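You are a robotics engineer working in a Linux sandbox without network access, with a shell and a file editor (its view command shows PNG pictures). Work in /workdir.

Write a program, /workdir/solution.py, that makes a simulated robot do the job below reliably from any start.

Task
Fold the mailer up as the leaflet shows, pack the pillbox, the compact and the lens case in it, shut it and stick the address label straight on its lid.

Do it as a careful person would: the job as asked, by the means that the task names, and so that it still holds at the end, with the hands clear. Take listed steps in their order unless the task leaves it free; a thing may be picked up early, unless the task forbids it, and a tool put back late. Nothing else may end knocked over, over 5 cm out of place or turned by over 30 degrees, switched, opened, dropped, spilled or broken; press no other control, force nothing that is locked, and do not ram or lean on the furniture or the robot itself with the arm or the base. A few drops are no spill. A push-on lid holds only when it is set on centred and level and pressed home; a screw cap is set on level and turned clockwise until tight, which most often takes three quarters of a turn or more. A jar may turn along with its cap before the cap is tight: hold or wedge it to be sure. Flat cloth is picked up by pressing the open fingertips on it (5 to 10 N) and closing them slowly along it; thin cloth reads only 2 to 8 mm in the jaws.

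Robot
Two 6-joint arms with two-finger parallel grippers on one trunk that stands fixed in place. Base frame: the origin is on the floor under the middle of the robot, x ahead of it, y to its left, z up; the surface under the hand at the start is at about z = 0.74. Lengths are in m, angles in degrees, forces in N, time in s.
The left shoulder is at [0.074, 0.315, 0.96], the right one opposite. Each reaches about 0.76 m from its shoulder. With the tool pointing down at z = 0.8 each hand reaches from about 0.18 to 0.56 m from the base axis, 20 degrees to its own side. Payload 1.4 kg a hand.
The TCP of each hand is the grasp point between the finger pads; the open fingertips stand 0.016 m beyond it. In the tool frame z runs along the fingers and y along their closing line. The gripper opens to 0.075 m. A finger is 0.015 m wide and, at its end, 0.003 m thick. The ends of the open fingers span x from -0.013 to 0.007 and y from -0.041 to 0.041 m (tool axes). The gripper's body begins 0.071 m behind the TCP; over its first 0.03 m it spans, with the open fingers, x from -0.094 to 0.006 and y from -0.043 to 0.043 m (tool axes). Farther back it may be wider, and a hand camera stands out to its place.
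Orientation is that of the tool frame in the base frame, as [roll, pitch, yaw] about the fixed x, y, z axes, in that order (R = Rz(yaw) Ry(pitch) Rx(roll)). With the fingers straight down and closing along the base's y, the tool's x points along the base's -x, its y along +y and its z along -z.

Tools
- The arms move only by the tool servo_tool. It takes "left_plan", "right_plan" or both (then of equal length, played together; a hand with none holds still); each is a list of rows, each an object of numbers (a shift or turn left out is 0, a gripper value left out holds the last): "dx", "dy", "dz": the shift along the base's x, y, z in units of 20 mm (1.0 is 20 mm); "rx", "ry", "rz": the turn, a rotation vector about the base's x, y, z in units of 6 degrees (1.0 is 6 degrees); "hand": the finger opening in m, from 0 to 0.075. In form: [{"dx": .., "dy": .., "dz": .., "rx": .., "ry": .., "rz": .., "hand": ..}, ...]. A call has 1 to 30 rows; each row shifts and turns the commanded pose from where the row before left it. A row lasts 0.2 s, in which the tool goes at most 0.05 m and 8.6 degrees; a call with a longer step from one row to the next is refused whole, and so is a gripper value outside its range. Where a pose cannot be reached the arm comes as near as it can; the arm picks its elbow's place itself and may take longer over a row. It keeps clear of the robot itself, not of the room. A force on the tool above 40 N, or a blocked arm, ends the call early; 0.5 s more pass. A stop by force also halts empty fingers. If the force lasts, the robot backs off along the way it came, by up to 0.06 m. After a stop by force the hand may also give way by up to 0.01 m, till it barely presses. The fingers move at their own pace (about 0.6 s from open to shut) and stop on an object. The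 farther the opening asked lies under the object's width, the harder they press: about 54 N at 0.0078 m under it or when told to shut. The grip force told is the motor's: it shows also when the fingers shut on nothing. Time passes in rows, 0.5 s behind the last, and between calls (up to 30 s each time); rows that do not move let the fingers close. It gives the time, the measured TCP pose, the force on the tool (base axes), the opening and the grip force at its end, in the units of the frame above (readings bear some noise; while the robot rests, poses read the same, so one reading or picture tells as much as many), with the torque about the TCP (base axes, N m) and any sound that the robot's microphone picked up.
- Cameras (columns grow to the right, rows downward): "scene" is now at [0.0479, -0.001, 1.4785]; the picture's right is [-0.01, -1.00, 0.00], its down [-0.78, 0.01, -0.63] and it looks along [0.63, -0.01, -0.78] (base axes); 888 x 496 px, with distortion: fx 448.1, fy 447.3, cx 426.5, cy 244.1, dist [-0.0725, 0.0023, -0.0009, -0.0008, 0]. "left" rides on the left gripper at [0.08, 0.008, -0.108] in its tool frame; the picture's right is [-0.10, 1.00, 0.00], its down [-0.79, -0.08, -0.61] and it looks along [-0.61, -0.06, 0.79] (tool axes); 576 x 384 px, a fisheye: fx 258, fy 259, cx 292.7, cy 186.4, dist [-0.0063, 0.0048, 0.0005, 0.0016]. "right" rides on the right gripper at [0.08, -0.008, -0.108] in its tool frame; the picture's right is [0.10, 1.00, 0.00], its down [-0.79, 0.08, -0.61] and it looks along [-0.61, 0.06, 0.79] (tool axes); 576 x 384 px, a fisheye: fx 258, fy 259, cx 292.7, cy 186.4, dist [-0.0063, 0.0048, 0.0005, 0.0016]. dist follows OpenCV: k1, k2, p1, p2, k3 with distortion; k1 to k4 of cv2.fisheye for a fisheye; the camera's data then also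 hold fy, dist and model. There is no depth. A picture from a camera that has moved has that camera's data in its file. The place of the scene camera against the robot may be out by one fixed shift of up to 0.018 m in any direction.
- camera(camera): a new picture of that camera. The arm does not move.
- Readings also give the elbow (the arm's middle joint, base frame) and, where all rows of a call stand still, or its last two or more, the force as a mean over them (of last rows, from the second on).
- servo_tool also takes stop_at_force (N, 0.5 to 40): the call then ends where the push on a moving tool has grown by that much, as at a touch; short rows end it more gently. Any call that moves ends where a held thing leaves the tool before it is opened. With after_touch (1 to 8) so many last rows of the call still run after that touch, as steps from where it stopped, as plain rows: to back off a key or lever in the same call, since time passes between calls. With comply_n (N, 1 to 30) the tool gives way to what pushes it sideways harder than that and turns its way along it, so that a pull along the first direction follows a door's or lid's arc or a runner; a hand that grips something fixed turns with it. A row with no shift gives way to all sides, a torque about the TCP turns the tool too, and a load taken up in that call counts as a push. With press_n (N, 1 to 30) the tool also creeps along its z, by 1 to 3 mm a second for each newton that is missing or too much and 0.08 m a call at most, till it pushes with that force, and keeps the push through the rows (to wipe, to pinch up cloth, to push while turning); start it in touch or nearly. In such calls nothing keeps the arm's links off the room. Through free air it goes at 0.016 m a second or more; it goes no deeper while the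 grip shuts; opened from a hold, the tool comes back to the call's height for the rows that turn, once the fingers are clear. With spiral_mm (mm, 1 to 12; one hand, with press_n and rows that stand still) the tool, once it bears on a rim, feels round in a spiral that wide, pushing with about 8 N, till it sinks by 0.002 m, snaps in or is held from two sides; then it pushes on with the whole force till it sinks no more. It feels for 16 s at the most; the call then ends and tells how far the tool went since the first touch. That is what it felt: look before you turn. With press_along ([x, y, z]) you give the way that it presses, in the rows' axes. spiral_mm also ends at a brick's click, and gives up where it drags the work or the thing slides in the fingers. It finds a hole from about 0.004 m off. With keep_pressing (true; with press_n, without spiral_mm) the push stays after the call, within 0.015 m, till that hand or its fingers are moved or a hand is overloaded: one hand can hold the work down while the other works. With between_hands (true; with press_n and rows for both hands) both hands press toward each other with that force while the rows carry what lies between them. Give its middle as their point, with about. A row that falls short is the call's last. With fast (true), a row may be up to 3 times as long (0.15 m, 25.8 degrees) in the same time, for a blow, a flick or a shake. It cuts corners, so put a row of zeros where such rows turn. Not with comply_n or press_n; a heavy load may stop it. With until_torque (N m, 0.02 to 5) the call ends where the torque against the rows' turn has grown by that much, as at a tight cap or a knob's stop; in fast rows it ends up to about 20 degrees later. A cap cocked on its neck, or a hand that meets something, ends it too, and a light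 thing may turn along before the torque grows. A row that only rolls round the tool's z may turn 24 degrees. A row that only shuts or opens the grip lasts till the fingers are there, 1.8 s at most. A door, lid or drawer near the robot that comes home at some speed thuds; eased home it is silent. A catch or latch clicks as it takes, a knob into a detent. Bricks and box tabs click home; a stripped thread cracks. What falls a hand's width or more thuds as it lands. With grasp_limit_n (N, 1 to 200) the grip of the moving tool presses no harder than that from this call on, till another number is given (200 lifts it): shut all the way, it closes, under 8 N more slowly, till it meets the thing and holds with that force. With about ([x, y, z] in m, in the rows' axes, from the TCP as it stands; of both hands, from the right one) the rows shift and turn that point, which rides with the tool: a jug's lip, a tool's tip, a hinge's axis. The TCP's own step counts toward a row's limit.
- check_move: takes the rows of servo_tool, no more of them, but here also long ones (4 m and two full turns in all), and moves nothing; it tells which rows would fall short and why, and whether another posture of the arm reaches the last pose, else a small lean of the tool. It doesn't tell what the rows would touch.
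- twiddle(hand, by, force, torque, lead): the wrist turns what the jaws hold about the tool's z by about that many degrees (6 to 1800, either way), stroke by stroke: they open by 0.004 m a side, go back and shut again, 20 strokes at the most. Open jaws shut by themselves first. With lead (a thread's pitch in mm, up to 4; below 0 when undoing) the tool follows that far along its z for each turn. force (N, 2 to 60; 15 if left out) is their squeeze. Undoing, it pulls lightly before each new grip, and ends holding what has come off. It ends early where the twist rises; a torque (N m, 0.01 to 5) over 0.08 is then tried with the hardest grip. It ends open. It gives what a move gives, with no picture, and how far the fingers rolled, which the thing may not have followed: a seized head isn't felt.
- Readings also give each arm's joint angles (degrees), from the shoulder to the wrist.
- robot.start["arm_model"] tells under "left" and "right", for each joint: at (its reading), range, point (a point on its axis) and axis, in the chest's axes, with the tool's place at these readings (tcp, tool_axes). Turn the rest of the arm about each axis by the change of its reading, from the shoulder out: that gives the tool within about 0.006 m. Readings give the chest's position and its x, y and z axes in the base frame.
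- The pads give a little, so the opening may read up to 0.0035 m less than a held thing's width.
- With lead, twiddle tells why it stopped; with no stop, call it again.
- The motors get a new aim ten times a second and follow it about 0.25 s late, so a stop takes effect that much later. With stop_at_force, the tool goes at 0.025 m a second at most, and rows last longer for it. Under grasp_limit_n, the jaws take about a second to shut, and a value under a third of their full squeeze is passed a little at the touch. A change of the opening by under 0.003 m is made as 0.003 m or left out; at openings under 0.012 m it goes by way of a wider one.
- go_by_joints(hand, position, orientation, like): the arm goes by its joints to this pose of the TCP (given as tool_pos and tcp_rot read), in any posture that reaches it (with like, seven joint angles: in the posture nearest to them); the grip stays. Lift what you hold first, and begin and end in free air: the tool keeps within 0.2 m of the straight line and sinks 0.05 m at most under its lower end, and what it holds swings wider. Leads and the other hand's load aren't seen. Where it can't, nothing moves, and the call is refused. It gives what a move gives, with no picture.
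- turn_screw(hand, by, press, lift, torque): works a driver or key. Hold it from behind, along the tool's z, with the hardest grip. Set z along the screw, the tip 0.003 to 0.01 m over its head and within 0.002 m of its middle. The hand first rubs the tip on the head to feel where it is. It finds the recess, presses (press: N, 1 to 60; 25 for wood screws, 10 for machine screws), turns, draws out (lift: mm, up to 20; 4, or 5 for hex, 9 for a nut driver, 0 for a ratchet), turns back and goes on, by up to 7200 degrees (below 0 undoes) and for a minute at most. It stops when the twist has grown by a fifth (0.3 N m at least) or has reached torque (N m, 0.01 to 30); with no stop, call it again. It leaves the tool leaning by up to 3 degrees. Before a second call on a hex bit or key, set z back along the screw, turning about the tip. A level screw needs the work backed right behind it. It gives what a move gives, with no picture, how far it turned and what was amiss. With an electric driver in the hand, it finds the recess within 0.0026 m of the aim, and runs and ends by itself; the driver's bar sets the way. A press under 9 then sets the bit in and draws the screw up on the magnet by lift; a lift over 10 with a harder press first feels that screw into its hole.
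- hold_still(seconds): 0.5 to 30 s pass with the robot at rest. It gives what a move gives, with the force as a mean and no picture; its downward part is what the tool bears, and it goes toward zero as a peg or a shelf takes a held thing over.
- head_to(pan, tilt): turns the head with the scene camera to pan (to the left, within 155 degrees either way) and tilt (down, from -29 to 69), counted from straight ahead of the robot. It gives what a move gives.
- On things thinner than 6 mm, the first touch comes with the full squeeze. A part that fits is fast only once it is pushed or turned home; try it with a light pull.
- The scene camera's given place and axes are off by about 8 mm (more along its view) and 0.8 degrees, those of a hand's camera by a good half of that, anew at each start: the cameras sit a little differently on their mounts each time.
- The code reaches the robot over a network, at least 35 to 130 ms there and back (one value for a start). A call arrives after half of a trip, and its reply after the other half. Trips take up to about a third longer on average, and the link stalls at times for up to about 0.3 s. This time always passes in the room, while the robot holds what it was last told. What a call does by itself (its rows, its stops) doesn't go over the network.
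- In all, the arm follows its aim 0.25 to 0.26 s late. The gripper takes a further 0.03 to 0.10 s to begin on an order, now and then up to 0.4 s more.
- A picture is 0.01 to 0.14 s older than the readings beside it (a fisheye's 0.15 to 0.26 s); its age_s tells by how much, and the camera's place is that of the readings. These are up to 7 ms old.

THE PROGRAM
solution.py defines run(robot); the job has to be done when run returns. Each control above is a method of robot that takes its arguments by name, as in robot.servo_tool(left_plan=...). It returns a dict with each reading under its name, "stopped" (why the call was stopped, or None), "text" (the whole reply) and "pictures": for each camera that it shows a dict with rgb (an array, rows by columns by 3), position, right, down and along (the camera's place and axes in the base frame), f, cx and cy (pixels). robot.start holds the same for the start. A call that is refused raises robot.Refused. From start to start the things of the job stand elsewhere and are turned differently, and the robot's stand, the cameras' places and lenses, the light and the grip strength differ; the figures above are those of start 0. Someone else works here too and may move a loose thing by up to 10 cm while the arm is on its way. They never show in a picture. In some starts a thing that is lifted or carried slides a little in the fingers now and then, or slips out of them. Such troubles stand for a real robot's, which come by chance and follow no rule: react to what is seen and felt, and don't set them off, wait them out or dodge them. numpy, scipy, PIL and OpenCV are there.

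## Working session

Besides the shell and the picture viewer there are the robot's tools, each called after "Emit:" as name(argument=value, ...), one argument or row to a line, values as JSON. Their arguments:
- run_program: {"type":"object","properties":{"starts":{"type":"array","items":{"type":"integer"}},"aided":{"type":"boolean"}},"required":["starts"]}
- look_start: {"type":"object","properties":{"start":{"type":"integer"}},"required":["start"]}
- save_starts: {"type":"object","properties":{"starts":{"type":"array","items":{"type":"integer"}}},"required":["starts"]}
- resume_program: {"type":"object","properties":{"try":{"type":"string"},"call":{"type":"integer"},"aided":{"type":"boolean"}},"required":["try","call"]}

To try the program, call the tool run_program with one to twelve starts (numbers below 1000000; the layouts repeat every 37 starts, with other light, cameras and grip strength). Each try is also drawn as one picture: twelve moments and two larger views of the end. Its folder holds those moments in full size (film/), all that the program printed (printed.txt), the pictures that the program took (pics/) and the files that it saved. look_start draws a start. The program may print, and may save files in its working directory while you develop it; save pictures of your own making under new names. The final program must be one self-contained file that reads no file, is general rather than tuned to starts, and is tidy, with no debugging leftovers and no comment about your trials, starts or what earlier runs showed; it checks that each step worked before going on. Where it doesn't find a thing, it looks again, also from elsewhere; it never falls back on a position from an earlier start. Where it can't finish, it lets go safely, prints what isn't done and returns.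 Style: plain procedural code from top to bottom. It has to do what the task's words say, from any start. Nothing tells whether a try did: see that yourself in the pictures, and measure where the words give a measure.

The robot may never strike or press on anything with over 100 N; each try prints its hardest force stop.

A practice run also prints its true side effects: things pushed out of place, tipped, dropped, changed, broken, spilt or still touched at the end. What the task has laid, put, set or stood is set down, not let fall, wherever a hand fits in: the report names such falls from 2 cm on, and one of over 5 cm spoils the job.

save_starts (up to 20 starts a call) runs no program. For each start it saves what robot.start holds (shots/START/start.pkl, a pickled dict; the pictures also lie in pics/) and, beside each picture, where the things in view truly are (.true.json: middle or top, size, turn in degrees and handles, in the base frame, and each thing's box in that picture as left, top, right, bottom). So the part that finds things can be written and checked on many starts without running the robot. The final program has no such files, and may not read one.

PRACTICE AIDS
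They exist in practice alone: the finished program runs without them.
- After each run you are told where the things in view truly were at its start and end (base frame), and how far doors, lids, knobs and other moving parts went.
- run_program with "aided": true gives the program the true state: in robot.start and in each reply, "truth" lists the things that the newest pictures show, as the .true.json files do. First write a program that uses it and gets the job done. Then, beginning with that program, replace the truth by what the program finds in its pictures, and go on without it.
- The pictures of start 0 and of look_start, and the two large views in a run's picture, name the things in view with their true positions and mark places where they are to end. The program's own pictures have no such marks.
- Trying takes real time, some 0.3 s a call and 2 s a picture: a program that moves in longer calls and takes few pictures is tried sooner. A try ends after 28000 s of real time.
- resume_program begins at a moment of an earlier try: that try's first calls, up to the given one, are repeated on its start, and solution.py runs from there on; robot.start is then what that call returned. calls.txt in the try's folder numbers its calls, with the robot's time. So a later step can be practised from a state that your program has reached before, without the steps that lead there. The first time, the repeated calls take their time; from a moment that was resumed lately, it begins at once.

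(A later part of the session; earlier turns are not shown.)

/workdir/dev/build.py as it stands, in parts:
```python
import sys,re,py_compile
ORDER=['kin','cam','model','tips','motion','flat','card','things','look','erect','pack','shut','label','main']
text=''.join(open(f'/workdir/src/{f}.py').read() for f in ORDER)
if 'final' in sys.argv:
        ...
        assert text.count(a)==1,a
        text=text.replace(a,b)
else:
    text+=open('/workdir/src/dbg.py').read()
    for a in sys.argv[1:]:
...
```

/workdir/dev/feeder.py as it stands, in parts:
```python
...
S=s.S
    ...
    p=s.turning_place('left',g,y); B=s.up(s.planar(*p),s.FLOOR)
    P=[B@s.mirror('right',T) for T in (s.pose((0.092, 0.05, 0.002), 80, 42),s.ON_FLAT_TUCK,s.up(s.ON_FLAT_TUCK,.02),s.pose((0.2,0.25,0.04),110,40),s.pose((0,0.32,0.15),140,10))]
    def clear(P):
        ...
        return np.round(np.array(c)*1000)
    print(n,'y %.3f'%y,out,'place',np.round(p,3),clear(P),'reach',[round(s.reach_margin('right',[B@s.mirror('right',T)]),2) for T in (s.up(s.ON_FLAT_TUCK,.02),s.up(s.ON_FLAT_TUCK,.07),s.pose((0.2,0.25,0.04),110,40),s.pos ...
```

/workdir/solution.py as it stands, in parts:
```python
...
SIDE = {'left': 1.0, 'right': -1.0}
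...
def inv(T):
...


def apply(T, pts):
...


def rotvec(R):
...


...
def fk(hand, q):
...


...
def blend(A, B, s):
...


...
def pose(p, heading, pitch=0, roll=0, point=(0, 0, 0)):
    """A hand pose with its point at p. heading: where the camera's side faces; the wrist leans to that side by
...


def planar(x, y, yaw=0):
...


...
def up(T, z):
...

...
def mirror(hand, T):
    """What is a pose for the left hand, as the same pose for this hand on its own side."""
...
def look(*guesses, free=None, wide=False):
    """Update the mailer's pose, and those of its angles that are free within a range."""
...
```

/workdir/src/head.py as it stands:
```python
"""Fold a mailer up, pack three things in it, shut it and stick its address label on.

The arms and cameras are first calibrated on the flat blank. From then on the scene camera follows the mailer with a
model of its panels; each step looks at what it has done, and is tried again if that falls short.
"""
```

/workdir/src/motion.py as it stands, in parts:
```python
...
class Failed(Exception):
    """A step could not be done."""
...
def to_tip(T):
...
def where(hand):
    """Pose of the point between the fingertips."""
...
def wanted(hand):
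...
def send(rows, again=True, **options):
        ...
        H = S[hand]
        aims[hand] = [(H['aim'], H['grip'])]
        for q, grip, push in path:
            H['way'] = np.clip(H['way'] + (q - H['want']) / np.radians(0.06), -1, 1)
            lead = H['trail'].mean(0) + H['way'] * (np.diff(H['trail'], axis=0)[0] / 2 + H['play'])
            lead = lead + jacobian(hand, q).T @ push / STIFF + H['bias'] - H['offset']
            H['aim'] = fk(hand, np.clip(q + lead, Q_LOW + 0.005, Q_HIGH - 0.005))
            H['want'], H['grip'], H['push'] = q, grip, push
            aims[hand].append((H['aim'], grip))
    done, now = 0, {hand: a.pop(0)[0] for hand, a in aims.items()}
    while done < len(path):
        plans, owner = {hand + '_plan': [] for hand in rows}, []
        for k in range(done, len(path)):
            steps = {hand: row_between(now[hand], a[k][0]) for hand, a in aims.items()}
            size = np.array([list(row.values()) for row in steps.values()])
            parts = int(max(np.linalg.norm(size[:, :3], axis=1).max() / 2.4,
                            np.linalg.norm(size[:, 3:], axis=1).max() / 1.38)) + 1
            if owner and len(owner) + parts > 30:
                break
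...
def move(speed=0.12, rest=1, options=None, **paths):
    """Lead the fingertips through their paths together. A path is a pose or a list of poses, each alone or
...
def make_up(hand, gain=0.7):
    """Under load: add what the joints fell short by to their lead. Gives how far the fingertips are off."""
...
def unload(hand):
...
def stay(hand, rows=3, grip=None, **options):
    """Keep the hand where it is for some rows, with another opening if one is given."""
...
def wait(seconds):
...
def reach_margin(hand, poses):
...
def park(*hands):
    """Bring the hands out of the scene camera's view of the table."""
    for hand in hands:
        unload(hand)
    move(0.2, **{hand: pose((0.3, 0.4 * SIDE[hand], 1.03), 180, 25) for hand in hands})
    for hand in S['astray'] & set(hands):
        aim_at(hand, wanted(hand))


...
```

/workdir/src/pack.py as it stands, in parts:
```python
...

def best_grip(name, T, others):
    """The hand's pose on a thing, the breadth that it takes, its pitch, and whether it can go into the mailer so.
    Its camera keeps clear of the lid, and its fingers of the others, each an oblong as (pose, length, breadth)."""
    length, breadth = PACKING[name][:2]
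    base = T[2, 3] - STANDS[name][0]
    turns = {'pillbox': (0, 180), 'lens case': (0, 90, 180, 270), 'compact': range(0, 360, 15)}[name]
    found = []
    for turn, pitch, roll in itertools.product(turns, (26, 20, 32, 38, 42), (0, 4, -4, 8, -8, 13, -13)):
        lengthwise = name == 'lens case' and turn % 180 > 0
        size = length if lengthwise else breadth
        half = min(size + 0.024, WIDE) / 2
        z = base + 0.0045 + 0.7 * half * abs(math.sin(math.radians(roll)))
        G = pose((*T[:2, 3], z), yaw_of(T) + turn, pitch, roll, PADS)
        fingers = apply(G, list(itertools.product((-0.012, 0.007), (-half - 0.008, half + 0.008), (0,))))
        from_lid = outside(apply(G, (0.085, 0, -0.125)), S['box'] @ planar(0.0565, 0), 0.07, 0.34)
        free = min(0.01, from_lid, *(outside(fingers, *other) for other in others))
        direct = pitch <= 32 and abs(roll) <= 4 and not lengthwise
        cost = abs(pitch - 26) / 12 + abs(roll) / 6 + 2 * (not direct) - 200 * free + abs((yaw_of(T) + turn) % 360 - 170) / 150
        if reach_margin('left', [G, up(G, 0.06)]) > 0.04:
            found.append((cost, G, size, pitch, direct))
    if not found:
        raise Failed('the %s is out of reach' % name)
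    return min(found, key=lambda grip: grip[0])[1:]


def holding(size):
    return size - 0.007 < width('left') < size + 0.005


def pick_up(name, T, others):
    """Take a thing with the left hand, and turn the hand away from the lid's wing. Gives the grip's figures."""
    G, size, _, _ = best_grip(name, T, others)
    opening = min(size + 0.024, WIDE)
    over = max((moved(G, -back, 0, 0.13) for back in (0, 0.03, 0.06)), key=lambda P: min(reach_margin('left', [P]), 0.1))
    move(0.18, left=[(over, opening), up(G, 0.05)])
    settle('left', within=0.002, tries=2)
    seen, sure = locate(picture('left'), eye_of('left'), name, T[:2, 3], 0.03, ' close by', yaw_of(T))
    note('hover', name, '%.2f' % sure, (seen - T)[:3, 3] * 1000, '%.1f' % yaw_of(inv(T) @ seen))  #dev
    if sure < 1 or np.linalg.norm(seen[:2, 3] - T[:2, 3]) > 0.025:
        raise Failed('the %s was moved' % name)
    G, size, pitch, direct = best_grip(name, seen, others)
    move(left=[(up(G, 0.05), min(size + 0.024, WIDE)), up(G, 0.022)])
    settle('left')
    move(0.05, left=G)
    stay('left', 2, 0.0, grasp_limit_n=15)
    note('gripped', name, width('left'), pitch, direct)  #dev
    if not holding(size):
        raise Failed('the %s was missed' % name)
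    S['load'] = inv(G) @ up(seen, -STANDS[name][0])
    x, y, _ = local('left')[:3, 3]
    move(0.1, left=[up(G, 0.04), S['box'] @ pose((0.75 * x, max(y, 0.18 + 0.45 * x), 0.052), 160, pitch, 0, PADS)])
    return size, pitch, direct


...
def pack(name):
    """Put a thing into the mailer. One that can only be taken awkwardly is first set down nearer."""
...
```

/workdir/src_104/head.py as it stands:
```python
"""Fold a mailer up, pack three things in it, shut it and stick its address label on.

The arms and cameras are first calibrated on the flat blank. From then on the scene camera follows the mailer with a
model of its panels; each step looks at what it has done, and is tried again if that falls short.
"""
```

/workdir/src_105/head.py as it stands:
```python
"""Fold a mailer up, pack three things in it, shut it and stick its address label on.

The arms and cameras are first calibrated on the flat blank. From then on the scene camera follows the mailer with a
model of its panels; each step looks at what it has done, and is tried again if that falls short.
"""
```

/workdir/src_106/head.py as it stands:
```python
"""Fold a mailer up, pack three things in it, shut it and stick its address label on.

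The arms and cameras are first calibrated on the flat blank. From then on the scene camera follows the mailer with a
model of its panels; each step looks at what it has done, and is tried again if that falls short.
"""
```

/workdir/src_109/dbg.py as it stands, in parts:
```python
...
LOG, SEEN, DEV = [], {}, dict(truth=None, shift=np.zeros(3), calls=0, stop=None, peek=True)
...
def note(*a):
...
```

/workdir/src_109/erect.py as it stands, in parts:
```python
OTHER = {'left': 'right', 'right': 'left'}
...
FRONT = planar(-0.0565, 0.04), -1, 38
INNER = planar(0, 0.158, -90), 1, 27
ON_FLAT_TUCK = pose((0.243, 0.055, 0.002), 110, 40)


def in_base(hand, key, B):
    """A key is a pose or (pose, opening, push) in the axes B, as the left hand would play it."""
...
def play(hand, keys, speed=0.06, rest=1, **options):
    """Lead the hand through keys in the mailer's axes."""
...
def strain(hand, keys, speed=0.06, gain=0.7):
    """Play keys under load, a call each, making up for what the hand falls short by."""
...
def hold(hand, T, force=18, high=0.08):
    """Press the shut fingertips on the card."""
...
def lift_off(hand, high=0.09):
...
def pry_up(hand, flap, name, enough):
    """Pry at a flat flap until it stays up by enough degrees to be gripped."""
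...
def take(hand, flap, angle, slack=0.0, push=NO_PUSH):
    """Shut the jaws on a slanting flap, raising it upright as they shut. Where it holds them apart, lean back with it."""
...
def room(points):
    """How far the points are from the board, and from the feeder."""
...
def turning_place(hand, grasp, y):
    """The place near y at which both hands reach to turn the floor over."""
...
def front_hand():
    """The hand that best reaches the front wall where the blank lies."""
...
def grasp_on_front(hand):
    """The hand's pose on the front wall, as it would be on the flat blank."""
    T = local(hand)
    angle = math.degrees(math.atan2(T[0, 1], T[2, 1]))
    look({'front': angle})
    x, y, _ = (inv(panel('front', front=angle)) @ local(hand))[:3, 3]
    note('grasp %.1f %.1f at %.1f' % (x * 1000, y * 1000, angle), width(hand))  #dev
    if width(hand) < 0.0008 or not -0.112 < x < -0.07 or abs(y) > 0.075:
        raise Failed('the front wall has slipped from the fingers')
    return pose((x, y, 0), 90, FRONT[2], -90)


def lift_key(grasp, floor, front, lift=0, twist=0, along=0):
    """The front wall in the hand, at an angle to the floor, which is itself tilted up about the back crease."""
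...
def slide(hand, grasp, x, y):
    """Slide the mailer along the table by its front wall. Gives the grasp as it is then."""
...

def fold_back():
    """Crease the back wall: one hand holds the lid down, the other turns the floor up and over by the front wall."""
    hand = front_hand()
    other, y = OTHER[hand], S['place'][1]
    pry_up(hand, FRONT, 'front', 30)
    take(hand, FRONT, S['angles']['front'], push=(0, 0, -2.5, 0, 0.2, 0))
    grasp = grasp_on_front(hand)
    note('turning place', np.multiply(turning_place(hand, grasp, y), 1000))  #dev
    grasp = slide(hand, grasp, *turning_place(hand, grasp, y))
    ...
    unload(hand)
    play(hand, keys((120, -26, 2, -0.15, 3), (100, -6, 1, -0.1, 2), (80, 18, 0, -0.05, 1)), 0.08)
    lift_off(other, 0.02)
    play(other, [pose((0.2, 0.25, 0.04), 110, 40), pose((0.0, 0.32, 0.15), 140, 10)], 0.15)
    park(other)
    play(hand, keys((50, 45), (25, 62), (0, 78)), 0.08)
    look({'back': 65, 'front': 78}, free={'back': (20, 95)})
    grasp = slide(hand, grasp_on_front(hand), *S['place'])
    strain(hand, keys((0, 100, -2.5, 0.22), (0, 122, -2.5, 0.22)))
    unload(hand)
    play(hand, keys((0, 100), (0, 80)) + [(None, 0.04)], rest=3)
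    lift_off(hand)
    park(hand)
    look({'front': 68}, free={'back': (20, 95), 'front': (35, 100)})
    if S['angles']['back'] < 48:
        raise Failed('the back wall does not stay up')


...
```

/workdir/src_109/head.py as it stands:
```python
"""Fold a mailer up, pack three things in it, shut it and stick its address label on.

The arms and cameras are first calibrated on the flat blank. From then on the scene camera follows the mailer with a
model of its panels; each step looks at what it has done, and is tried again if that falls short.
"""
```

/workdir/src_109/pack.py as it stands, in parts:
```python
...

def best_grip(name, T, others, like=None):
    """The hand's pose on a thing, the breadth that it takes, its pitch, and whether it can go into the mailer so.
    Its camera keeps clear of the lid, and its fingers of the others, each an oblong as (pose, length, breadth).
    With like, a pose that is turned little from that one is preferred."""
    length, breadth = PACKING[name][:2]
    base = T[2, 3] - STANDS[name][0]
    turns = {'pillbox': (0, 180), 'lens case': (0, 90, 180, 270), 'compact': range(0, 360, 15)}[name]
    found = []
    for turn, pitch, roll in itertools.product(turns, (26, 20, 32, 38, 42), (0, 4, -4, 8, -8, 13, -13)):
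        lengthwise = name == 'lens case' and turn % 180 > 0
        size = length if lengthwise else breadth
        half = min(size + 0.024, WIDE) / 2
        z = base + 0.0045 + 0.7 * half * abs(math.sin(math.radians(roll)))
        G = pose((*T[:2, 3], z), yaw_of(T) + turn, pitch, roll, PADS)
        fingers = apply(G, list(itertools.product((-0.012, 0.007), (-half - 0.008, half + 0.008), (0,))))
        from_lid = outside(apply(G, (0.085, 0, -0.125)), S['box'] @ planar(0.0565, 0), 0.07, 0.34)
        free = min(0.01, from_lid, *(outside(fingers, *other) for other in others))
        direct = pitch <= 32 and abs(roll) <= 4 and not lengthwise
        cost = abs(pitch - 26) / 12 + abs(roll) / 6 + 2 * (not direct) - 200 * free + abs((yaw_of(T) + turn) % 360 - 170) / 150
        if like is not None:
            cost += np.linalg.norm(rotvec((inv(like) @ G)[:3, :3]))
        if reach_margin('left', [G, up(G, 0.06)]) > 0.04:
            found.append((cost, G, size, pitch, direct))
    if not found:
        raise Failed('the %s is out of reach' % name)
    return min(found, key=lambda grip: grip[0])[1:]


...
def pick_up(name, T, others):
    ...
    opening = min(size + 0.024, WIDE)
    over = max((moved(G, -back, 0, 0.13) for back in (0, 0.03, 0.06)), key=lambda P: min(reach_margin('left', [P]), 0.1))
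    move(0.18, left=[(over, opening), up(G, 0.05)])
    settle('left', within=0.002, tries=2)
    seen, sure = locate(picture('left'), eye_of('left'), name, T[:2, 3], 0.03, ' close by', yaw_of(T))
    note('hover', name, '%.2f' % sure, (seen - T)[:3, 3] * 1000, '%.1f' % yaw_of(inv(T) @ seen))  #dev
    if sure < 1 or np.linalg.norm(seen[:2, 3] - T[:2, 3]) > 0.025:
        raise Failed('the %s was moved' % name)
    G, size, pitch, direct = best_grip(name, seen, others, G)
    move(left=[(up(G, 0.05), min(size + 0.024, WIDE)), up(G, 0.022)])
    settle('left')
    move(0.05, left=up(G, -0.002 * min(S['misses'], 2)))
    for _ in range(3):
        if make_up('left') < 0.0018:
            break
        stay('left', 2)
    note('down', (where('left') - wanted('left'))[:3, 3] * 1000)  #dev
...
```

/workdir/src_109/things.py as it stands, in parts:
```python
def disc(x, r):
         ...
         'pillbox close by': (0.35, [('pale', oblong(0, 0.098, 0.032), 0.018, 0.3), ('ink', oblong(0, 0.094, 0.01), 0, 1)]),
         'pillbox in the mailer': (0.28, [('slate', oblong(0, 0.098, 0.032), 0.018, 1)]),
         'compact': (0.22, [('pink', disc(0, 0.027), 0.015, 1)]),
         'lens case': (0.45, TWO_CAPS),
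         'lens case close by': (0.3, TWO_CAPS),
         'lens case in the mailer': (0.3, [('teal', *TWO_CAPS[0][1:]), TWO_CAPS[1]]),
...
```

```bash
cd /workdir && python3 - <<'E'
def sub(f,a,b):
    t=open(f).read(); assert t.count(a)==1,(f,a,t.count(a)); open(f,'w').write(t.replace(a,b))
f='src/things.py'
sub(f,"'pillbox in the mailer': (0.28,","'pillbox in the mailer': (0.15,")
sub(f,"""         'compact': (0.22, [('pink', disc(0, 0.027), 0.015, 1)]),
""","""         'compact': (0.22, [('pink', disc(0, 0.027), 0.015, 1)]),
         'compact in the mailer': (0.09, [('pink', disc(0, 0.027), 0.015, 1)]),
""")
f='src/pack.py'
sub(f,"def best_grip(name, T, others):","def best_grip(name, T, others, like=None):")
sub(f,'''each an oblong as (pose, length, breadth)."""''','''each an oblong as (pose, length, breadth).
    With like, a pose that is turned little from that one is preferred."""''')
sub(f,"""        if reach_margin('left', [G, up(G, 0.06)]) > 0.04:""","""        if like is not None:
            cost += np.linalg.norm(rotvec((inv(like) @ G)[:3, :3]))
        if reach_margin('left', [G, up(G, 0.06)]) > 0.04:""")
sub(f,"best_grip(name, seen, others)","best_grip(name, seen, others, G)")
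sub(f,"size - 0.007 < width","size - 0.009 < width")
sub(f,"""    move(0.05, left=G)
    stay('left', 2, 0.0, grasp_limit_n=15)
""","""    move(0.05, left=G)
    for _ in range(2):
        note('down', (where('left') - G)[:3, 3] * 1000)  #dev
        if where('left')[2, 3] > G[2, 3] + 0.002:
            make_up('left')
            stay('left', 2)
    note('down', (where('left') - G)[:3, 3] * 1000)  #dev
    stay('left', 2, 0.0, grasp_limit_n=15)
    unload('left')
""")
f='src/motion.py'
sub(f,'''    """Bring the hands out of the scene camera's view of the table."""
    for hand in hands:
        unload(hand)
    move(0.2, **{hand: pose((0.3, 0.4 * SIDE[hand], 1.03), 180, 25) for hand in hands})
''','''    """Bring the hands out of the scene camera's view of the table; where they meet something, by a higher way."""
    for hand in hands:
        unload(hand)
    places = {hand: pose((0.3, 0.4 * SIDE[hand], 1.03), 180, 25) for hand in hands}
    if not move(0.2, **places) and not move(**{hand: [up(wanted(hand), 0.06), places[hand]] for hand in hands}):
        raise Failed('a hand met something on its way back')
''')
sub(f,"""            aims[hand].append((H['aim'], grip))
""","""            aims[hand].append((H['aim'], grip))
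        clearance(hand, path)  #dev
""")
f='src/erect.py'
sub(f,"""ON_FLAT_TUCK = pose((0.243, 0.055, 0.002), 110, 40)
""","""ON_FLAT_TUCK = pose((0.243, 0.055, 0.002), 110, 40)
# The way from there round the raised floor, high enough for the hand's camera to pass over the feeder.
OFF_FLAT_TUCK = [pose((0.22, 0.12, 0.075), 110, 40), pose((0.2, 0.25, 0.09), 110, 36), pose((0.0, 0.32, 0.18), 140, 10)]
""")
t=open(f).read()
a=t.index('def fold_back():'); b=t.index("    strain(hand, keys((0, 100, -2.5, 0.22)")
t=t[:a]+'''def turn_over(hand, grasp):
    """Crease the back wall: the other hand holds the lid down while this one turns the floor up and over by the
    front wall, and back. Gives the grasp as it is then."""
    def keys(*rows):
        return [lift_key(grasp, *row) for row in rows]

    other = OTHER[hand]
    if S['angles'].get('back', 0) < 25:
        hold(other, pose((0.092, 0.05, 0.002), 80, 42))
        play(hand, keys((5, 72, 1), (20, 58, 2, -0.1), (40, 42, 2.7, -0.15), (60, 28, 3, -0.17), (74, 20, 3.2, -0.17)), 0.07, 4)
        play(hand, keys((55, 35, 1.5, -0.1), (36, 50, 0, 0, 2)), 0.08)
        lift_off(other, 0.02)
    else:
        play(hand, keys((20, 62), (S['angles']['back'], 50, 0, 0, 2)), 0.08)
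        play(other, [(T, 0.0) for T in OFF_FLAT_TUCK[::-1]], 0.15)
    hold(other, ON_FLAT_TUCK, 15, 0.02)
    strain(hand, keys((55, 40, 2, -0.08, 4), (76, 22, 3.2, -0.15, 5), (100, -6, 4, -0.2, 5), (120, -26, 4.2, -0.22, 4),
                      *[(143, -46, 4.5, -0.22, 4)] * 3))
    wait(4)
    unload(hand)
    play(hand, keys((120, -26, 2, -0.15, 3), (100, -6, 1, -0.1, 2), (80, 18, 0, -0.05, 1)), 0.08)
    lift_off(other, 0.02)
    play(other, OFF_FLAT_TUCK, 0.15)
    park(other)
    play(hand, keys((50, 45), (25, 62), (0, 78)), 0.08)
    look({'back': 65, 'front': 78}, free={'back': (20, 95)})
    return grasp_on_front(hand)


def fold_back():
    """Pry the front wall up and crease the back wall by it; then give the front wall its own first crease."""
    hand = front_hand()
    pry_up(hand, FRONT, 'front', 30)
    take(hand, FRONT, S['angles']['front'], push=(0, 0, -2.5, 0, 0.2, 0))
    grasp = grasp_on_front(hand)
    if S['angles'].get('back', 0) < 55:
        note('turning place', np.multiply(turning_place(hand, grasp, S['place'][1]), 1000))  #dev
        grasp = turn_over(hand, slide(hand, grasp, *turning_place(hand, grasp, S['place'][1])))
    grasp = slide(hand, grasp, *S['place'])
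    if DEV.pop('trip', None): raise Failed('test')  #dev
'''+t[b:]
open(f,'w').write(t)
sub(f,"    strain(hand, keys((0, 100, -2.5, 0.22), (0, 122, -2.5, 0.22)))","    strain(hand, [lift_key(grasp, 0, angle, -2.5, 0.22) for angle in (100, 122)])")
sub(f,"play(hand, keys((0, 100), (0, 80)) + [(None, 0.04)], rest=3)","play(hand, [lift_key(grasp, 0, 100), lift_key(grasp, 0, 80), (None, 0.04)], rest=3)")
sub(f,"not -0.112 < x","not -0.116 < x")
open('src/dbg.py','a').write('''

def clearance(hand, path):
    if hand == 'right' and 'label' in S and 'board' in S:
        best = []
        for q, _, _ in path:
            T = to_tip(fk(hand, q))
            for k, (p, r) in enumerate((((0.085, 0, -0.125), 0.018), ((0, 0, 0), 0.003), ((-0.094, 0.043, -0.087), 0), ((-0.094, -0.043, -0.087), 0), ((0.006, 0.043, -0.087), 0), ((0.006, -0.043, -0.087), 0))):
                p = apply(T, p)
                best.append((round(1000 * (max(room(p)[1], p[2] - 0.815) - r)), k))
        if min(best)[0] < 8:
            note('NEAR FEEDER', min(best))
''')
E
python3 dev/build.py final && python3 dev/lint.py && cp solution.py /tmp/f.py && python3 - <<'E'
t=open('/workdir/dev/feeder.py').read()
t=t.replace("s.pose((0.2,0.25,0.04),110,40),s.pose((0,0.32,0.15),140,10))]","*s.OFF_FLAT_TUCK)]")
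a=t.index(",'reach',[")
t=t[:a]+",'reach',[[round(float(min(s.reach_margin(h,[s.blend(A,C,k) for k in np.linspace(0,1,9)]) for A,C in zip(Q,Q[1:]))),2) for Q in [[s.up(s.planar(*s.turning_place(s.OTHER[h],g,y)),s.FLOOR)@s.mirror(h,T) for T in [s.up(s.ON_FLAT_TUCK,.02)]+s.OFF_FLAT_TUCK]]] for h in ('right','left')])\n"
open('/workdir/dev/feeder.py','w').write(t)
E
python3 dev/feeder.py /tmp/f.py | grep -v '?'
```

```text
2070 lines
unused top ['run']
dups []
never passed make_rim step
never passed make_creases step
never passed drag force
never passed fold_front hand
never passed shut hand
never passed attempt tries
[(120, 28), (130, 1), (135, 0), (140, 0), (150, 0)]
0 y 0.020 ['r', 'r', 'r'] place [0.365 0.02 ] [73. 85. 21. 25. 28.] reach [[0.33], [0.46]]
1 y -0.070 ['l', 'l', 'l'] place [ 0.35 -0.07] [149. 157.  91.  36.  50.] reach [[0.46], [0.29]]
6 y 0.070 ['r', 'r', 'r'] place [0.35 0.07] [64. 69. 17. 25. 20.] reach [[0.29], [0.46]]
11 y 0.000 ['r', 'l', 'r'] place [0.365 0.   ] [84. 84. 25. 25. 35.] reach [[0.4], [0.4]]
12 y -0.020 ['l', 'l', 'l'] place [ 0.365 -0.02 ] [81. 90. 25. 25. 33.] reach [[0.46], [0.33]]
13 y 0.065 ['r', 'r', 'r'] place [0.365 0.05 ] [62. 67. 17. 24. 20.] reach [[0.17], [0.46]]
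15 y 0.000 ['r', 'l', 'r'] place [0.365 0.   ] [100. 138.  71.  34.  48.] reach [[0.4], [0.4]]
16 y -0.040 ['l', 'l', 'l'] place [ 0.365 -0.04 ] [147. 184. 116.  41.  50.] reach [[0.47], [0.23]]
21 y 0.000 ['r', 'l', 'r'] place [0.365 0.   ] [162. 199. 134.  64.  61.] reach [[0.4], [0.4]]
23 y 0.000 ['r', 'l', 'r'] place [0.365 0.   ] [ 92. 145.  94.  49.  50.] reach [[0.4], [0.4]]
24 y -0.070 ['l', 'l', 'l'] place [ 0.35 -0.07] [134. 177. 116.  53.  53.] reach [[0.46], [0.29]]
26 y 0.055 ['r', 'r', 'r'] place [0.365 0.05 ] [75. 91. 25. 25. 33.] reach [[0.17], [0.47]]
28 y 0.025 ['r', 'r', 'r'] place [0.365 0.03 ] [103. 160. 107.  46.  50.] reach [[0.28], [0.48]]
31 y 0.045 ['r', 'r', 'r'] place [0.365 0.05 ] [105. 131.  62.  32.  47.] reach [[0.17], [0.47]]
32 y -0.045 ['l', 'l', 'l'] place [ 0.365 -0.04 ] [145. 159.  91.  36.  50.] reach [[0.47], [0.17]]
33 y 0.060 ['r', 'r', 'r'] place [0.365 0.05 ] [ 82. 129.  63.  32.  46.] reach [[0.17], [0.47]]
34 y 0.000 ['r', 'l', 'r'] place [0.365 0.   ] [117. 157.  90.  37.  50.] reach [[0.4], [0.4]]
35 y 0.005 ['r', 'r', 'r'] place [0.365 0.01 ] [79. 88. 25. 25. 32.] reach [[0.37], [0.43]]
```

```bash
cd /workdir && python3 dev/build.py "DEV['peek']=False" "DEV['trip']=True"
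```

```text
2302 lines
```

Emit:
run_program(
  starts=[1111,1122,1137,1140,1143,1174],
  aided=true,
)

```text
start 1111: the program ran to its end; ended at 1457 s after 791 calls; force stops 0; side effects: none; picture: runs/116_start1111/film.png
truly, at the start (base frame, m): mailer middle [0.467, -0.1, 0.741], turned -35.0 degrees; pillbox middle [0.566, 0.264, 0.759], turned -82.0 degrees; mailer inside top [0.47, -0.097, 0.743], turned -35.0 degrees; compact middle [0.486, 0.253, 0.758], turned -82.0 degrees; lens case middle [0.407, 0.241, 0.758], turned -82.0 degrees; address label middle [0.466, -0.494, 0.815], turned -92.0 degrees; mailer left front ear middle [0.328, -0.109, 0.741], turned to -0.0 degrees (shut 90.0, open 0.0); mailer front wall middle [0.418, -0.172, 0.741], turned to 0.0 degrees (shut 90.0, open 0.0); mailer left outer wall middle [0.369, -0.032, 0.741], turned to -0.0 degrees (shut 90.0, open 0.0); mailer left wall top middle [0.34, -0.012, 0.741], turned to 0.0 degrees (shut 90.0, open 0.0); mailer left inner wall middle [0.312, 0.007, 0.741], turned to 0.0 degrees (shut 90.0, open 0.0); mailer left back ear middle [0.426, 0.033, 0.741], turned to 0.0 degrees (shut 90.0, open 0.0); mailer right front ear middle [0.509, -0.234, 0.741], turned to -0.0 degrees (shut 90.0, open 0.0); mailer back wall middle [0.517, -0.028, 0.741], turned to -0.0 degrees (shut 90.0, open 0.0); mailer right outer wall middle [0.566, -0.168, 0.741], turned to -0.0 degrees (shut 90.0, open 0.0); mailer right wall top middle [0.595, -0.188, 0.741], turned to 0.0 degrees (shut 90.0, open 0.0)
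truly, at the end (base frame, m): lens case middle [0.393, -0.105, 0.751], turned -91.0 degrees; address label middle [0.405, -0.096, 0.804], turned -92.0 degrees; mailer right wall top middle [0.409, -0.159, 0.805], turned to 86.2 degrees (shut 90.0, open 0.0); label feeder middle [0.504, -0.495, 0.777], turned -92.0 degrees; mailer right outer wall middle [0.409, -0.162, 0.773], turned to 89.6 degrees (shut 90.0, open 0.0); mailer right inner wall middle [0.409, -0.155, 0.774], turned to 93.1 degrees (shut 90.0, open 0.0); mailer right lid wing middle [0.41, -0.149, 0.779], turned to 92.2 degrees (shut 90.0, open 0.0); lost property board middle [0.482, 0.252, 0.745], turned -82.0 degrees; mailer lid middle [0.411, -0.073, 0.802], turned to 91.2 degrees (shut 90.0, open 0.0); mailer front wall middle [0.354, -0.072, 0.773], turned to 89.4 degrees (shut 90.0, open 0.0)
truly, parts that move: mailer left front ear turns from 90 (shut) to 0 (open) degrees: -0 at the start, -73.8 to 167 on the way, 89.5 at the end; mailer front wall turns from 90 (shut) to 0 (open) degrees: 0 at the start, -40.7 to 159.8 on the way, 89.4 at the end; mailer left outer wall turns from 90 (shut) to 0 (open) degrees: -0 at the start, -2.3 to 90.5 on the way, 89.6 at the end; mailer left wall top turns from 90 (shut) to 0 (open) degrees: 0 at the start, -0.2 to 86.7 on the way, 85.6 at the end; mailer left inner wall turns from 90 (shut) to 0 (open) degrees: 0 at the start, 0 to 138 on the way, 93.7 at the end; mailer left back ear turns from 90 (shut) to 0 (open) degrees: 0 at the start, 0 to 163 on the way, 89.5 at the end; mailer right front ear turns from 90 (shut) to 0 (open) degrees: -0 at the start, -73.8 to 171.5 on the way, 89.5 at the end; mailer back wall turns from 90 (shut) to 0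 (open) degrees: -0 at the start, -0 to 137.5 on the way, 91 at the end
The mailer is packed, shut and labelled.

start 1122: the program ran to its end; ended at 1536 s after 833 calls; force stops 1, the hardest at 40 N; side effects: none; picture: runs/116_start1122/film.png
truly, at the start (base frame, m): mailer middle [0.417, -0.044, 0.741], turned -30.0 degrees; pillbox middle [0.483, 0.462, 0.759], turned 7.0 degrees; mailer inside top [0.419, -0.04, 0.743], turned -30.0 degrees; compact middle [0.493, 0.383, 0.758], turned 7.0 degrees; lens case middle [0.503, 0.304, 0.758], turned 7.0 degrees; address label middle [0.471, -0.375, 0.815], turned -93.0 degrees; mailer left front ear middle [0.279, -0.064, 0.741], turned to -0.0 degrees (shut 90.0, open 0.0); mailer front wall middle [0.374, -0.12, 0.741], turned to 0.0 degrees (shut 90.0, open 0.0); mailer left outer wall middle [0.313, 0.016, 0.741], turned to -0.0 degrees (shut 90.0, open 0.0); mailer left wall top middle [0.283, 0.033, 0.741], turned to -0.0 degrees (shut 90.0, open 0.0); mailer left inner wall middle [0.254, 0.051, 0.741], turned to -0.0 degrees (shut 90.0, open 0.0); mailer right front ear middle [0.469, -0.174, 0.741], turned to -0.0 degrees (shut 90.0, open 0.0); mailer left back ear middle [0.365, 0.086, 0.741], turned to 0.0 degrees (shut 90.0, open 0.0); mailer back wall middle [0.461, 0.032, 0.741], turned to -0.0 degrees (shut 90.0, open 0.0); mailer right outer wall middle [0.521, -0.104, 0.741], turned to -0.0 degrees (shut 90.0, open 0.0); mailer right wall top middle [0.552, -0.121, 0.741], turned to 0.0 degrees (shut 90.0, open 0.0)
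truly, at the end (base frame, m): mailer middle [0.421, -0.013, 0.741], turned -88.0 degrees; lens case middle [0.408, -0.042, 0.751], turned -88.0 degrees; address label middle [0.419, -0.029, 0.804], turned -89.0 degrees; label feeder middle [0.509, -0.377, 0.777], turned -93.0 degrees; lost property board middle [0.494, 0.378, 0.745], turned 7.0 degrees; mailer right wall top middle [0.423, -0.098, 0.805], turned to 88.6 degrees (shut 90.0, open 0.0); mailer right outer wall middle [0.423, -0.101, 0.773], turned to 89.6 degrees (shut 90.0, open 0.0); mailer right inner wall middle [0.423, -0.094, 0.774], turned to 90.7 degrees (shut 90.0, open 0.0); mailer left wall top middle [0.418, 0.072, 0.805], turned to 86.6 degrees (shut 90.0, open 0.0)
truly, parts that move: mailer left front ear turns from 90 (shut) to 0 (open) degrees: -0 at the start, -68.3 to 166.5 on the way, 89.5 at the end; mailer front wall turns from 90 (shut) to 0 (open) degrees: 0 at the start, -40.5 to 158.2 on the way, 89.4 at the end; mailer left outer wall turns from 90 (shut) to 0 (open) degrees: -0 at the start, -1.9 to 90.5 on the way, 89.6 at the end; mailer left wall top turns from 90 (shut) to 0 (open) degrees: -0 at the start, -0.1 to 87.7 on the way, 86.6 at the end; mailer left inner wall turns from 90 (shut) to 0 (open) degrees: -0 at the start, -0.1 to 134.4 on the way, 92.8 at the end; mailer right front ear turns from 90 (shut) to 0 (open) degrees: -0 at the start, -68.3 to 170.7 on the way, 89.5 at the end; mailer left back ear turns from 90 (shut) to 0 (open) degrees: 0 at the start, -0.1 to 159 on the way, 90 at the end; mailer back wall turns from 90 (shut) to 0 (open) degrees: -0 at the start, -0.1 to 115.3 on the way, 90.9 at the end
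The mailer is packed, shut and labelled.

start 1137: the program ran to its end; ended at 1410 s after 789 calls; force stops 0; side effects: none; picture: runs/116_start1137/film.png
truly, at the start (base frame, m): mailer middle [0.439, 0.109, 0.741], turned -76.0 degrees; pillbox middle [0.543, 0.363, 0.759], turned 81.0 degrees; mailer inside top [0.443, 0.109, 0.743], turned -76.0 degrees; compact middle [0.622, 0.35, 0.758], turned 81.0 degrees; lens case middle [0.701, 0.337, 0.758], turned 81.0 degrees; address label middle [0.558, -0.338, 0.815], turned -119.0 degrees; mailer right front ear middle [0.381, -0.019, 0.741], turned to -0.0 degrees (shut 90.0, open 0.0); mailer front wall middle [0.354, 0.088, 0.741], turned to -0.0 degrees (shut 90.0, open 0.0); mailer right outer wall middle [0.467, -0.008, 0.741], turned to -0.0 degrees (shut 90.0, open 0.0); mailer right wall top middle [0.475, -0.042, 0.741], turned to 0.0 degrees (shut 90.0, open 0.0); mailer right inner wall middle [0.484, -0.075, 0.741], turned to 0.0 degrees (shut 90.0, open 0.0); mailer left front ear middle [0.329, 0.195, 0.741], turned to -0.0 degrees (shut 90.0, open 0.0); mailer right back ear middle [0.549, 0.022, 0.741], turned to 0.0 degrees (shut 90.0, open 0.0); mailer back wall middle [0.525, 0.129, 0.741], turned to -0.0 degrees (shut 90.0, open 0.0); mailer left outer wall middle [0.41, 0.225, 0.741], turned to -0.0 degrees (shut 90.0, open 0.0); mailer left inner wall middle [0.394, 0.292, 0.741], turned to 0.0 degrees (shut 90.0, open 0.0)
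truly, at the end (base frame, m): mailer middle [0.421, 0.012, 0.741], turned -89.0 degrees; pillbox middle [0.455, 0.01, 0.752], turned -94.0 degrees; lens case middle [0.407, -0.017, 0.751], turned -89.0 degrees; address label middle [0.422, -0.003, 0.805], turned -87.0 degrees; label feeder middle [0.591, -0.356, 0.777], turned -119.0 degrees; mailer right wall top middle [0.423, -0.073, 0.805], turned to 86.5 degrees (shut 90.0, open 0.0); mailer left wall top middle [0.42, 0.097, 0.805], turned to 90.3 degrees (shut 90.0, open 0.0); mailer right outer wall middle [0.423, -0.076, 0.773], turned to 89.6 degrees (shut 90.0, open 0.0); mailer right inner wall middle [0.423, -0.069, 0.774], turned to 92.8 degrees (shut 90.0, open 0.0); mailer right lid wing middle [0.424, -0.064, 0.78], turned to 91.2 degrees (shut 90.0, open 0.0); mailer left outer wall middle [0.42, 0.101, 0.773], turned to 89.6 degrees (shut 90.0, open 0.0); mailer left inner wall middle [0.42, 0.093, 0.773], turned to 89.0 degrees (shut 90.0, open 0.0); mailer left lid wing middle [0.421, 0.088, 0.78], turned to 93.6 degrees (shut 90.0, open 0.0)
truly, parts that move: mailer right front ear turns from 90 (shut) to 0 (open) degrees: -0 at the start, -31.1 to 166.8 on the way, 89.5 at the end; mailer front wall turns from 90 (shut) to 0 (open) degrees: -0 at the start, -40.7 to 147.9 on the way, 89.4 at the end; mailer right outer wall turns from 90 (shut) to 0 (open) degrees: -0 at the start, -2.4 to 90.4 on the way, 89.6 at the end; mailer right wall top turns from 90 (shut) to 0 (open) degrees: 0 at the start, -0.1 to 88.2 on the way, 86.5 at the end; mailer right inner wall turns from 90 (shut) to 0 (open) degrees: 0 at the start, 0 to 124.9 on the way, 92.8 at the end; mailer left front ear turns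 from 90 (shut) to 0 (open) degrees: -0 at the start, -31.1 to 165.1 on the way, 89.5 at the end; mailer right back ear turns from 90 (shut) to 0 (open) degrees: 0 at the start, -0.4 to 163.5 on the way, 89.5 at the end; mailer back wall turns from 90 (shut) to 0 (open) degrees: -0 at the start, -0.3 to 120.9 on the way, 90.9 at the end
The mailer is packed, shut and labelled.

start 1140: the program ran to its end; ended at 1388 s after 775 calls; force stops 0; side effects: none; picture: runs/116_start1140/film.png
truly, at the start (base frame, m): mailer middle [0.437, 0.011, 0.741], turned -103.0 degrees; pillbox middle [0.65, 0.249, 0.759], turned -167.0 degrees; mailer inside top [0.441, 0.01, 0.743], turned -103.0 degrees; compact middle [0.632, 0.327, 0.758], turned -167.0 degrees; lens case middle [0.613, 0.405, 0.758], turned -167.0 degrees; address label middle [0.429, -0.353, 0.815], turned -90.0 degrees; label feeder middle [0.467, -0.353, 0.777], turned -90.0 degrees; mailer left front ear middle [0.377, 0.137, 0.741], turned to -0.0 degrees (shut 90.0, open 0.0); mailer left inner wall middle [0.479, 0.196, 0.741], turned to 0.0 degrees (shut 90.0, open 0.0); mailer left wall top middle [0.471, 0.162, 0.741], turned to 0.0 degrees (shut 90.0, open 0.0); mailer left outer wall middle [0.463, 0.128, 0.741], turned to -0.0 degrees (shut 90.0, open 0.0); mailer front wall middle [0.352, 0.03, 0.741], turned to 0.0 degrees (shut 90.0, open 0.0); mailer left back ear middle [0.546, 0.099, 0.741], turned to 0.0 degrees (shut 90.0, open 0.0); mailer right inner wall middle [0.396, -0.173, 0.741], turned to 0.0 degrees (shut 90.0, open 0.0); mailer right front ear middle [0.328, -0.077, 0.741], turned to -0.0 degrees (shut 90.0, open 0.0); lost property board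 middle [0.631, 0.332, 0.745], turned -167.0 degrees
truly, at the end (base frame, m): lens case middle [0.411, -0.039, 0.751], turned 90.0 degrees; address label middle [0.429, -0.021, 0.805], turned -92.0 degrees; label feeder middle [0.467, -0.353, 0.777], turned -90.0 degrees; mailer right wall top middle [0.424, -0.09, 0.805], turned to 85.9 degrees (shut 90.0, open 0.0); mailer left wall top middle [0.428, 0.081, 0.805], turned to 87.2 degrees (shut 90.0, open 0.0); mailer right outer wall middle [0.424, -0.093, 0.773], turned to 89.6 degrees (shut 90.0, open 0.0); mailer right inner wall middle [0.424, -0.086, 0.774], turned to 93.4 degrees (shut 90.0, open 0.0); mailer left outer wall middle [0.428, 0.084, 0.773], turned to 89.6 degrees (shut 90.0, open 0.0); mailer left inner wall middle [0.428, 0.077, 0.774], turned to 92.1 degrees (shut 90.0, open 0.0)
truly, parts that move: mailer left front ear turns from 90 (shut) to 0 (open) degrees: -0 at the start, -30.9 to 164.1 on the way, 89.5 at the end; mailer left inner wall turns from 90 (shut) to 0 (open) degrees: 0 at the start, 0 to 138.3 on the way, 92.1 at the end; mailer left wall top turns from 90 (shut) to 0 (open) degrees: 0 at the start, -0.1 to 88.4 on the way, 87.2 at the end; mailer left outer wall turns from 90 (shut) to 0 (open) degrees: -0 at the start, -1.7 to 90.5 on the way, 89.6 at the end; mailer front wall turns from 90 (shut) to 0 (open) degrees: 0 at the start, -39.4 to 147.9 on the way, 89.4 at the end; mailer left back ear turns from 90 (shut) to 0 (open) degrees: 0 at the start, -0.1 to 162.9 on the way, 90 at the end; mailer right inner wall turns from 90 (shut) to 0 (open) degrees: 0 at the start, 0 to 125.1 on the way, 93.4 at the end; mailer right front ear turns from 90 (shut) to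 0 (open) degrees: -0 at the start, -30.9 to 171.2 on the way, 89.5 at the end
The mailer is packed, shut and labelled.

start 1143: the program ran to its end; ended at 1460 s after 815 calls; force stops 0; side effects: none; picture: runs/116_start1143/film.png
truly, at the start (base frame, m): mailer middle [0.439, 0.04, 0.741], turned -73.0 degrees; pillbox middle [0.448, 0.436, 0.759], turned 113.0 degrees; mailer inside top [0.443, 0.042, 0.743], turned -73.0 degrees; compact middle [0.521, 0.467, 0.758], turned 113.0 degrees; lens case middle [0.595, 0.498, 0.758], turned 113.0 degrees; address label middle [0.438, -0.31, 0.815], turned -128.0 degrees; label feeder middle [0.468, -0.334, 0.777], turned -128.0 degrees; mailer right front ear middle [0.388, -0.09, 0.741], turned to -0.0 degrees (shut 90.0, open 0.0); mailer right inner wall middle [0.493, -0.141, 0.741], turned to 0.0 degrees (shut 90.0, open 0.0); mailer right wall top middle [0.484, -0.108, 0.741], turned to 0.0 degrees (shut 90.0, open 0.0); lost property board middle [0.526, 0.469, 0.745], turned 113.0 degrees; mailer right outer wall middle [0.474, -0.074, 0.741], turned to -0.0 degrees (shut 90.0, open 0.0); mailer left inner wall middle [0.384, 0.222, 0.741], turned to 0.0 degrees (shut 90.0, open 0.0)
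truly, at the end (base frame, m): mailer middle [0.431, 0.067, 0.741], turned -94.0 degrees; pillbox middle [0.468, 0.065, 0.752], turned -94.0 degrees; compact middle [0.429, 0.099, 0.76], turned 118.0 degrees; lens case middle [0.414, 0.039, 0.751], turned -93.0 degrees; address label middle [0.434, 0.055, 0.806], turned -94.0 degrees; label feeder middle [0.468, -0.334, 0.777], turned -128.0 degrees; mailer left wall top middle [0.437, 0.152, 0.805], turned to 87.6 degrees (shut 90.0, open 0.0); lost property board middle [0.526, 0.469, 0.745], turned 113.0 degrees; mailer left outer wall middle [0.437, 0.155, 0.773], turned to 89.6 degrees (shut 90.0, open 0.0); mailer left lid wing middle [0.437, 0.143, 0.78], turned to 91.1 degrees (shut 90.0, open 0.0); mailer left inner wall middle [0.436, 0.148, 0.774], turned to 91.7 degrees (shut 90.0, open 0.0); mailer tuck flap middle [0.377, 0.071, 0.775], turned to 89.7 degrees (shut 90.0, open 0.0); mailer front wall middle [0.374, 0.071, 0.773], turned to 89.4 degrees (shut 90.0, open 0.0); mailer lid middle [0.431, 0.067, 0.804], turned to 89.9 degrees (shut 90.0, open 0.0)
truly, parts that move: mailer right front ear turns from 90 (shut) to 0 (open) degrees: -0 at the start, -73.9 to 172 on the way, 89.5 at the end; mailer right inner wall turns from 90 (shut) to 0 (open) degrees: 0 at the start, -0.1 to 130.3 on the way, 94 at the end; mailer right wall top turns from 90 (shut) to 0 (open) degrees: 0 at the start, -0.4 to 86.7 on the way, 85.3 at the end; mailer right outer wall turns from 90 (shut) to 0 (open) degrees: -0 at the start, -1 to 90.4 on the way, 89.6 at the end; mailer left inner wall turns from 90 (shut) to 0 (open) degrees: 0 at the start, 0 to 133.5 on the way, 91.7 at the end; mailer left wall top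 turns from 90 (shut) to 0 (open) degrees: 0 at the start, -0.1 to 88.8 on the way, 87.6 at the end; mailer left outer wall turns from 90 (shut) to 0 (open) degrees: -0 at the start, -1.2 to 90.4 on the way, 89.6 at the end; mailer left front ear turns from 90 (shut) to 0 (open) degrees: -0 at the start, -73.9 to 170.6 on the way, 89.5 at the end
The mailer is packed, shut and labelled.

start 1174: the program ran to its end; ended at 1180 s after 676 calls; force stops 0; side effects: none; picture: runs/116_start1174/film.png
truly, at the start (base frame, m): mailer middle [0.439, 0.108, 0.741], turned -76.0 degrees; pillbox middle [0.543, 0.363, 0.759], turned 81.0 degrees; mailer inside top [0.443, 0.109, 0.743], turned -76.0 degrees; compact middle [0.622, 0.35, 0.758], turned 81.0 degrees; lens case middle [0.701, 0.337, 0.758], turned 81.0 degrees; address label middle [0.558, -0.338, 0.815], turned -119.0 degrees; mailer right front ear middle [0.381, -0.019, 0.741], turned to -0.0 degrees (shut 90.0, open 0.0); mailer front wall middle [0.354, 0.088, 0.741], turned to -0.0 degrees (shut 90.0, open 0.0); mailer right outer wall middle [0.467, -0.008, 0.741], turned to -0.0 degrees (shut 90.0, open 0.0); mailer right wall top middle [0.475, -0.042, 0.741], turned to 0.0 degrees (shut 90.0, open 0.0); mailer right inner wall middle [0.484, -0.075, 0.741], turned to 0.0 degrees (shut 90.0, open 0.0); mailer left front ear middle [0.329, 0.195, 0.741], turned to -0.0 degrees (shut 90.0, open 0.0); mailer right back ear middle [0.549, 0.022, 0.741], turned to 0.0 degrees (shut 90.0, open 0.0); mailer left outer wall middle [0.411, 0.225, 0.741], turned to -0.0 degrees (shut 90.0, open 0.0); mailer back wall middle [0.525, 0.129, 0.741], turned to -0.0 degrees (shut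 90.0, open 0.0); mailer left inner wall middle [0.394, 0.292, 0.741], turned to 0.0 degrees (shut 90.0, open 0.0)
truly, at the end (base frame, m): mailer middle [0.421, 0.022, 0.741], turned -85.0 degrees; pillbox middle [0.456, 0.023, 0.752], turned -90.0 degrees; mailer inside top [0.425, 0.023, 0.743], turned -85.0 degrees; compact middle [0.398, 0.05, 0.751], turned 98.0 degrees; lens case middle [0.703, 0.354, 0.758], turned 96.0 degrees; address label middle [0.558, -0.338, 0.815], turned -119.0 degrees; mailer left lid wing middle [0.471, 0.127, 0.86], turned to -0.1 degrees (shut 90.0, open 0.0); label feeder middle [0.591, -0.357, 0.777], turned -119.0 degrees; mailer left wall top middle [0.415, 0.107, 0.805], turned to 87.2 degrees (shut 90.0, open 0.0); mailer right lid wing middle [0.487, -0.073, 0.86], turned to 0.3 degrees (shut 90.0, open 0.0); mailer left outer wall middle [0.414, 0.111, 0.773], turned to 89.6 degrees (shut 90.0, open 0.0); mailer right wall top middle [0.428, -0.063, 0.805], turned to 85.7 degrees (shut 90.0, open 0.0); mailer left inner wall middle [0.415, 0.103, 0.774], turned to 92.1 degrees (shut 90.0, open 0.0); mailer tuck flap middle [0.481, 0.027, 0.942], turned to 0.1 degrees (shut 90.0, open 0.0); mailer right outer wall middle [0.428, -0.066, 0.773], turned to 89.6 degrees (shut 90.0, open 0.0); mailer right inner wall middle [0.428, -0.059, 0.774], turned to 93.6 degrees (shut 90.0, open 0.0)
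truly, parts that move: mailer right front ear turns from 90 (shut) to 0 (open) degrees: -0 at the start, -77.3 to 166.8 on the way, 89.5 at the end; mailer front wall turns from 90 (shut) to 0 (open) degrees: -0 at the start, -42.1 to 160.8 on the way, 89.4 at the end; mailer right outer wall turns from 90 (shut) to 0 (open) degrees: -0 at the start, -2 to 90.4 on the way, 89.6 at the end; mailer right wall top turns from 90 (shut) to 0 (open) degrees: 0 at the start, -0.1 to 88.3 on the way, 85.7 at the end; mailer right inner wall turns from 90 (shut) to 0 (open) degrees: 0 at the start, -0.1 to 135.8 on the way, 93.6 at the end; mailer left front ear turns from 90 (shut) to 0 (open) degrees: -0 at the start, -77.3 to 165.1 on the way, 89.5 at the end; mailer right back ear turns from 90 (shut) to 0 (open) degrees: 0 at the start, -0.8 to 163.5 on the way, 89.5 at the end; mailer left outer wall turns from 90 (shut) to 0 (open) degrees: -0 at the start, -1.9 to 90.5 on the way, 89.6 at the end
Stopped at packing the lens case: the lens case is out of reach.
Not done: packing the lens case, folding the left wing in, folding the right wing in, shutting the lid, sticking the label on.
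```

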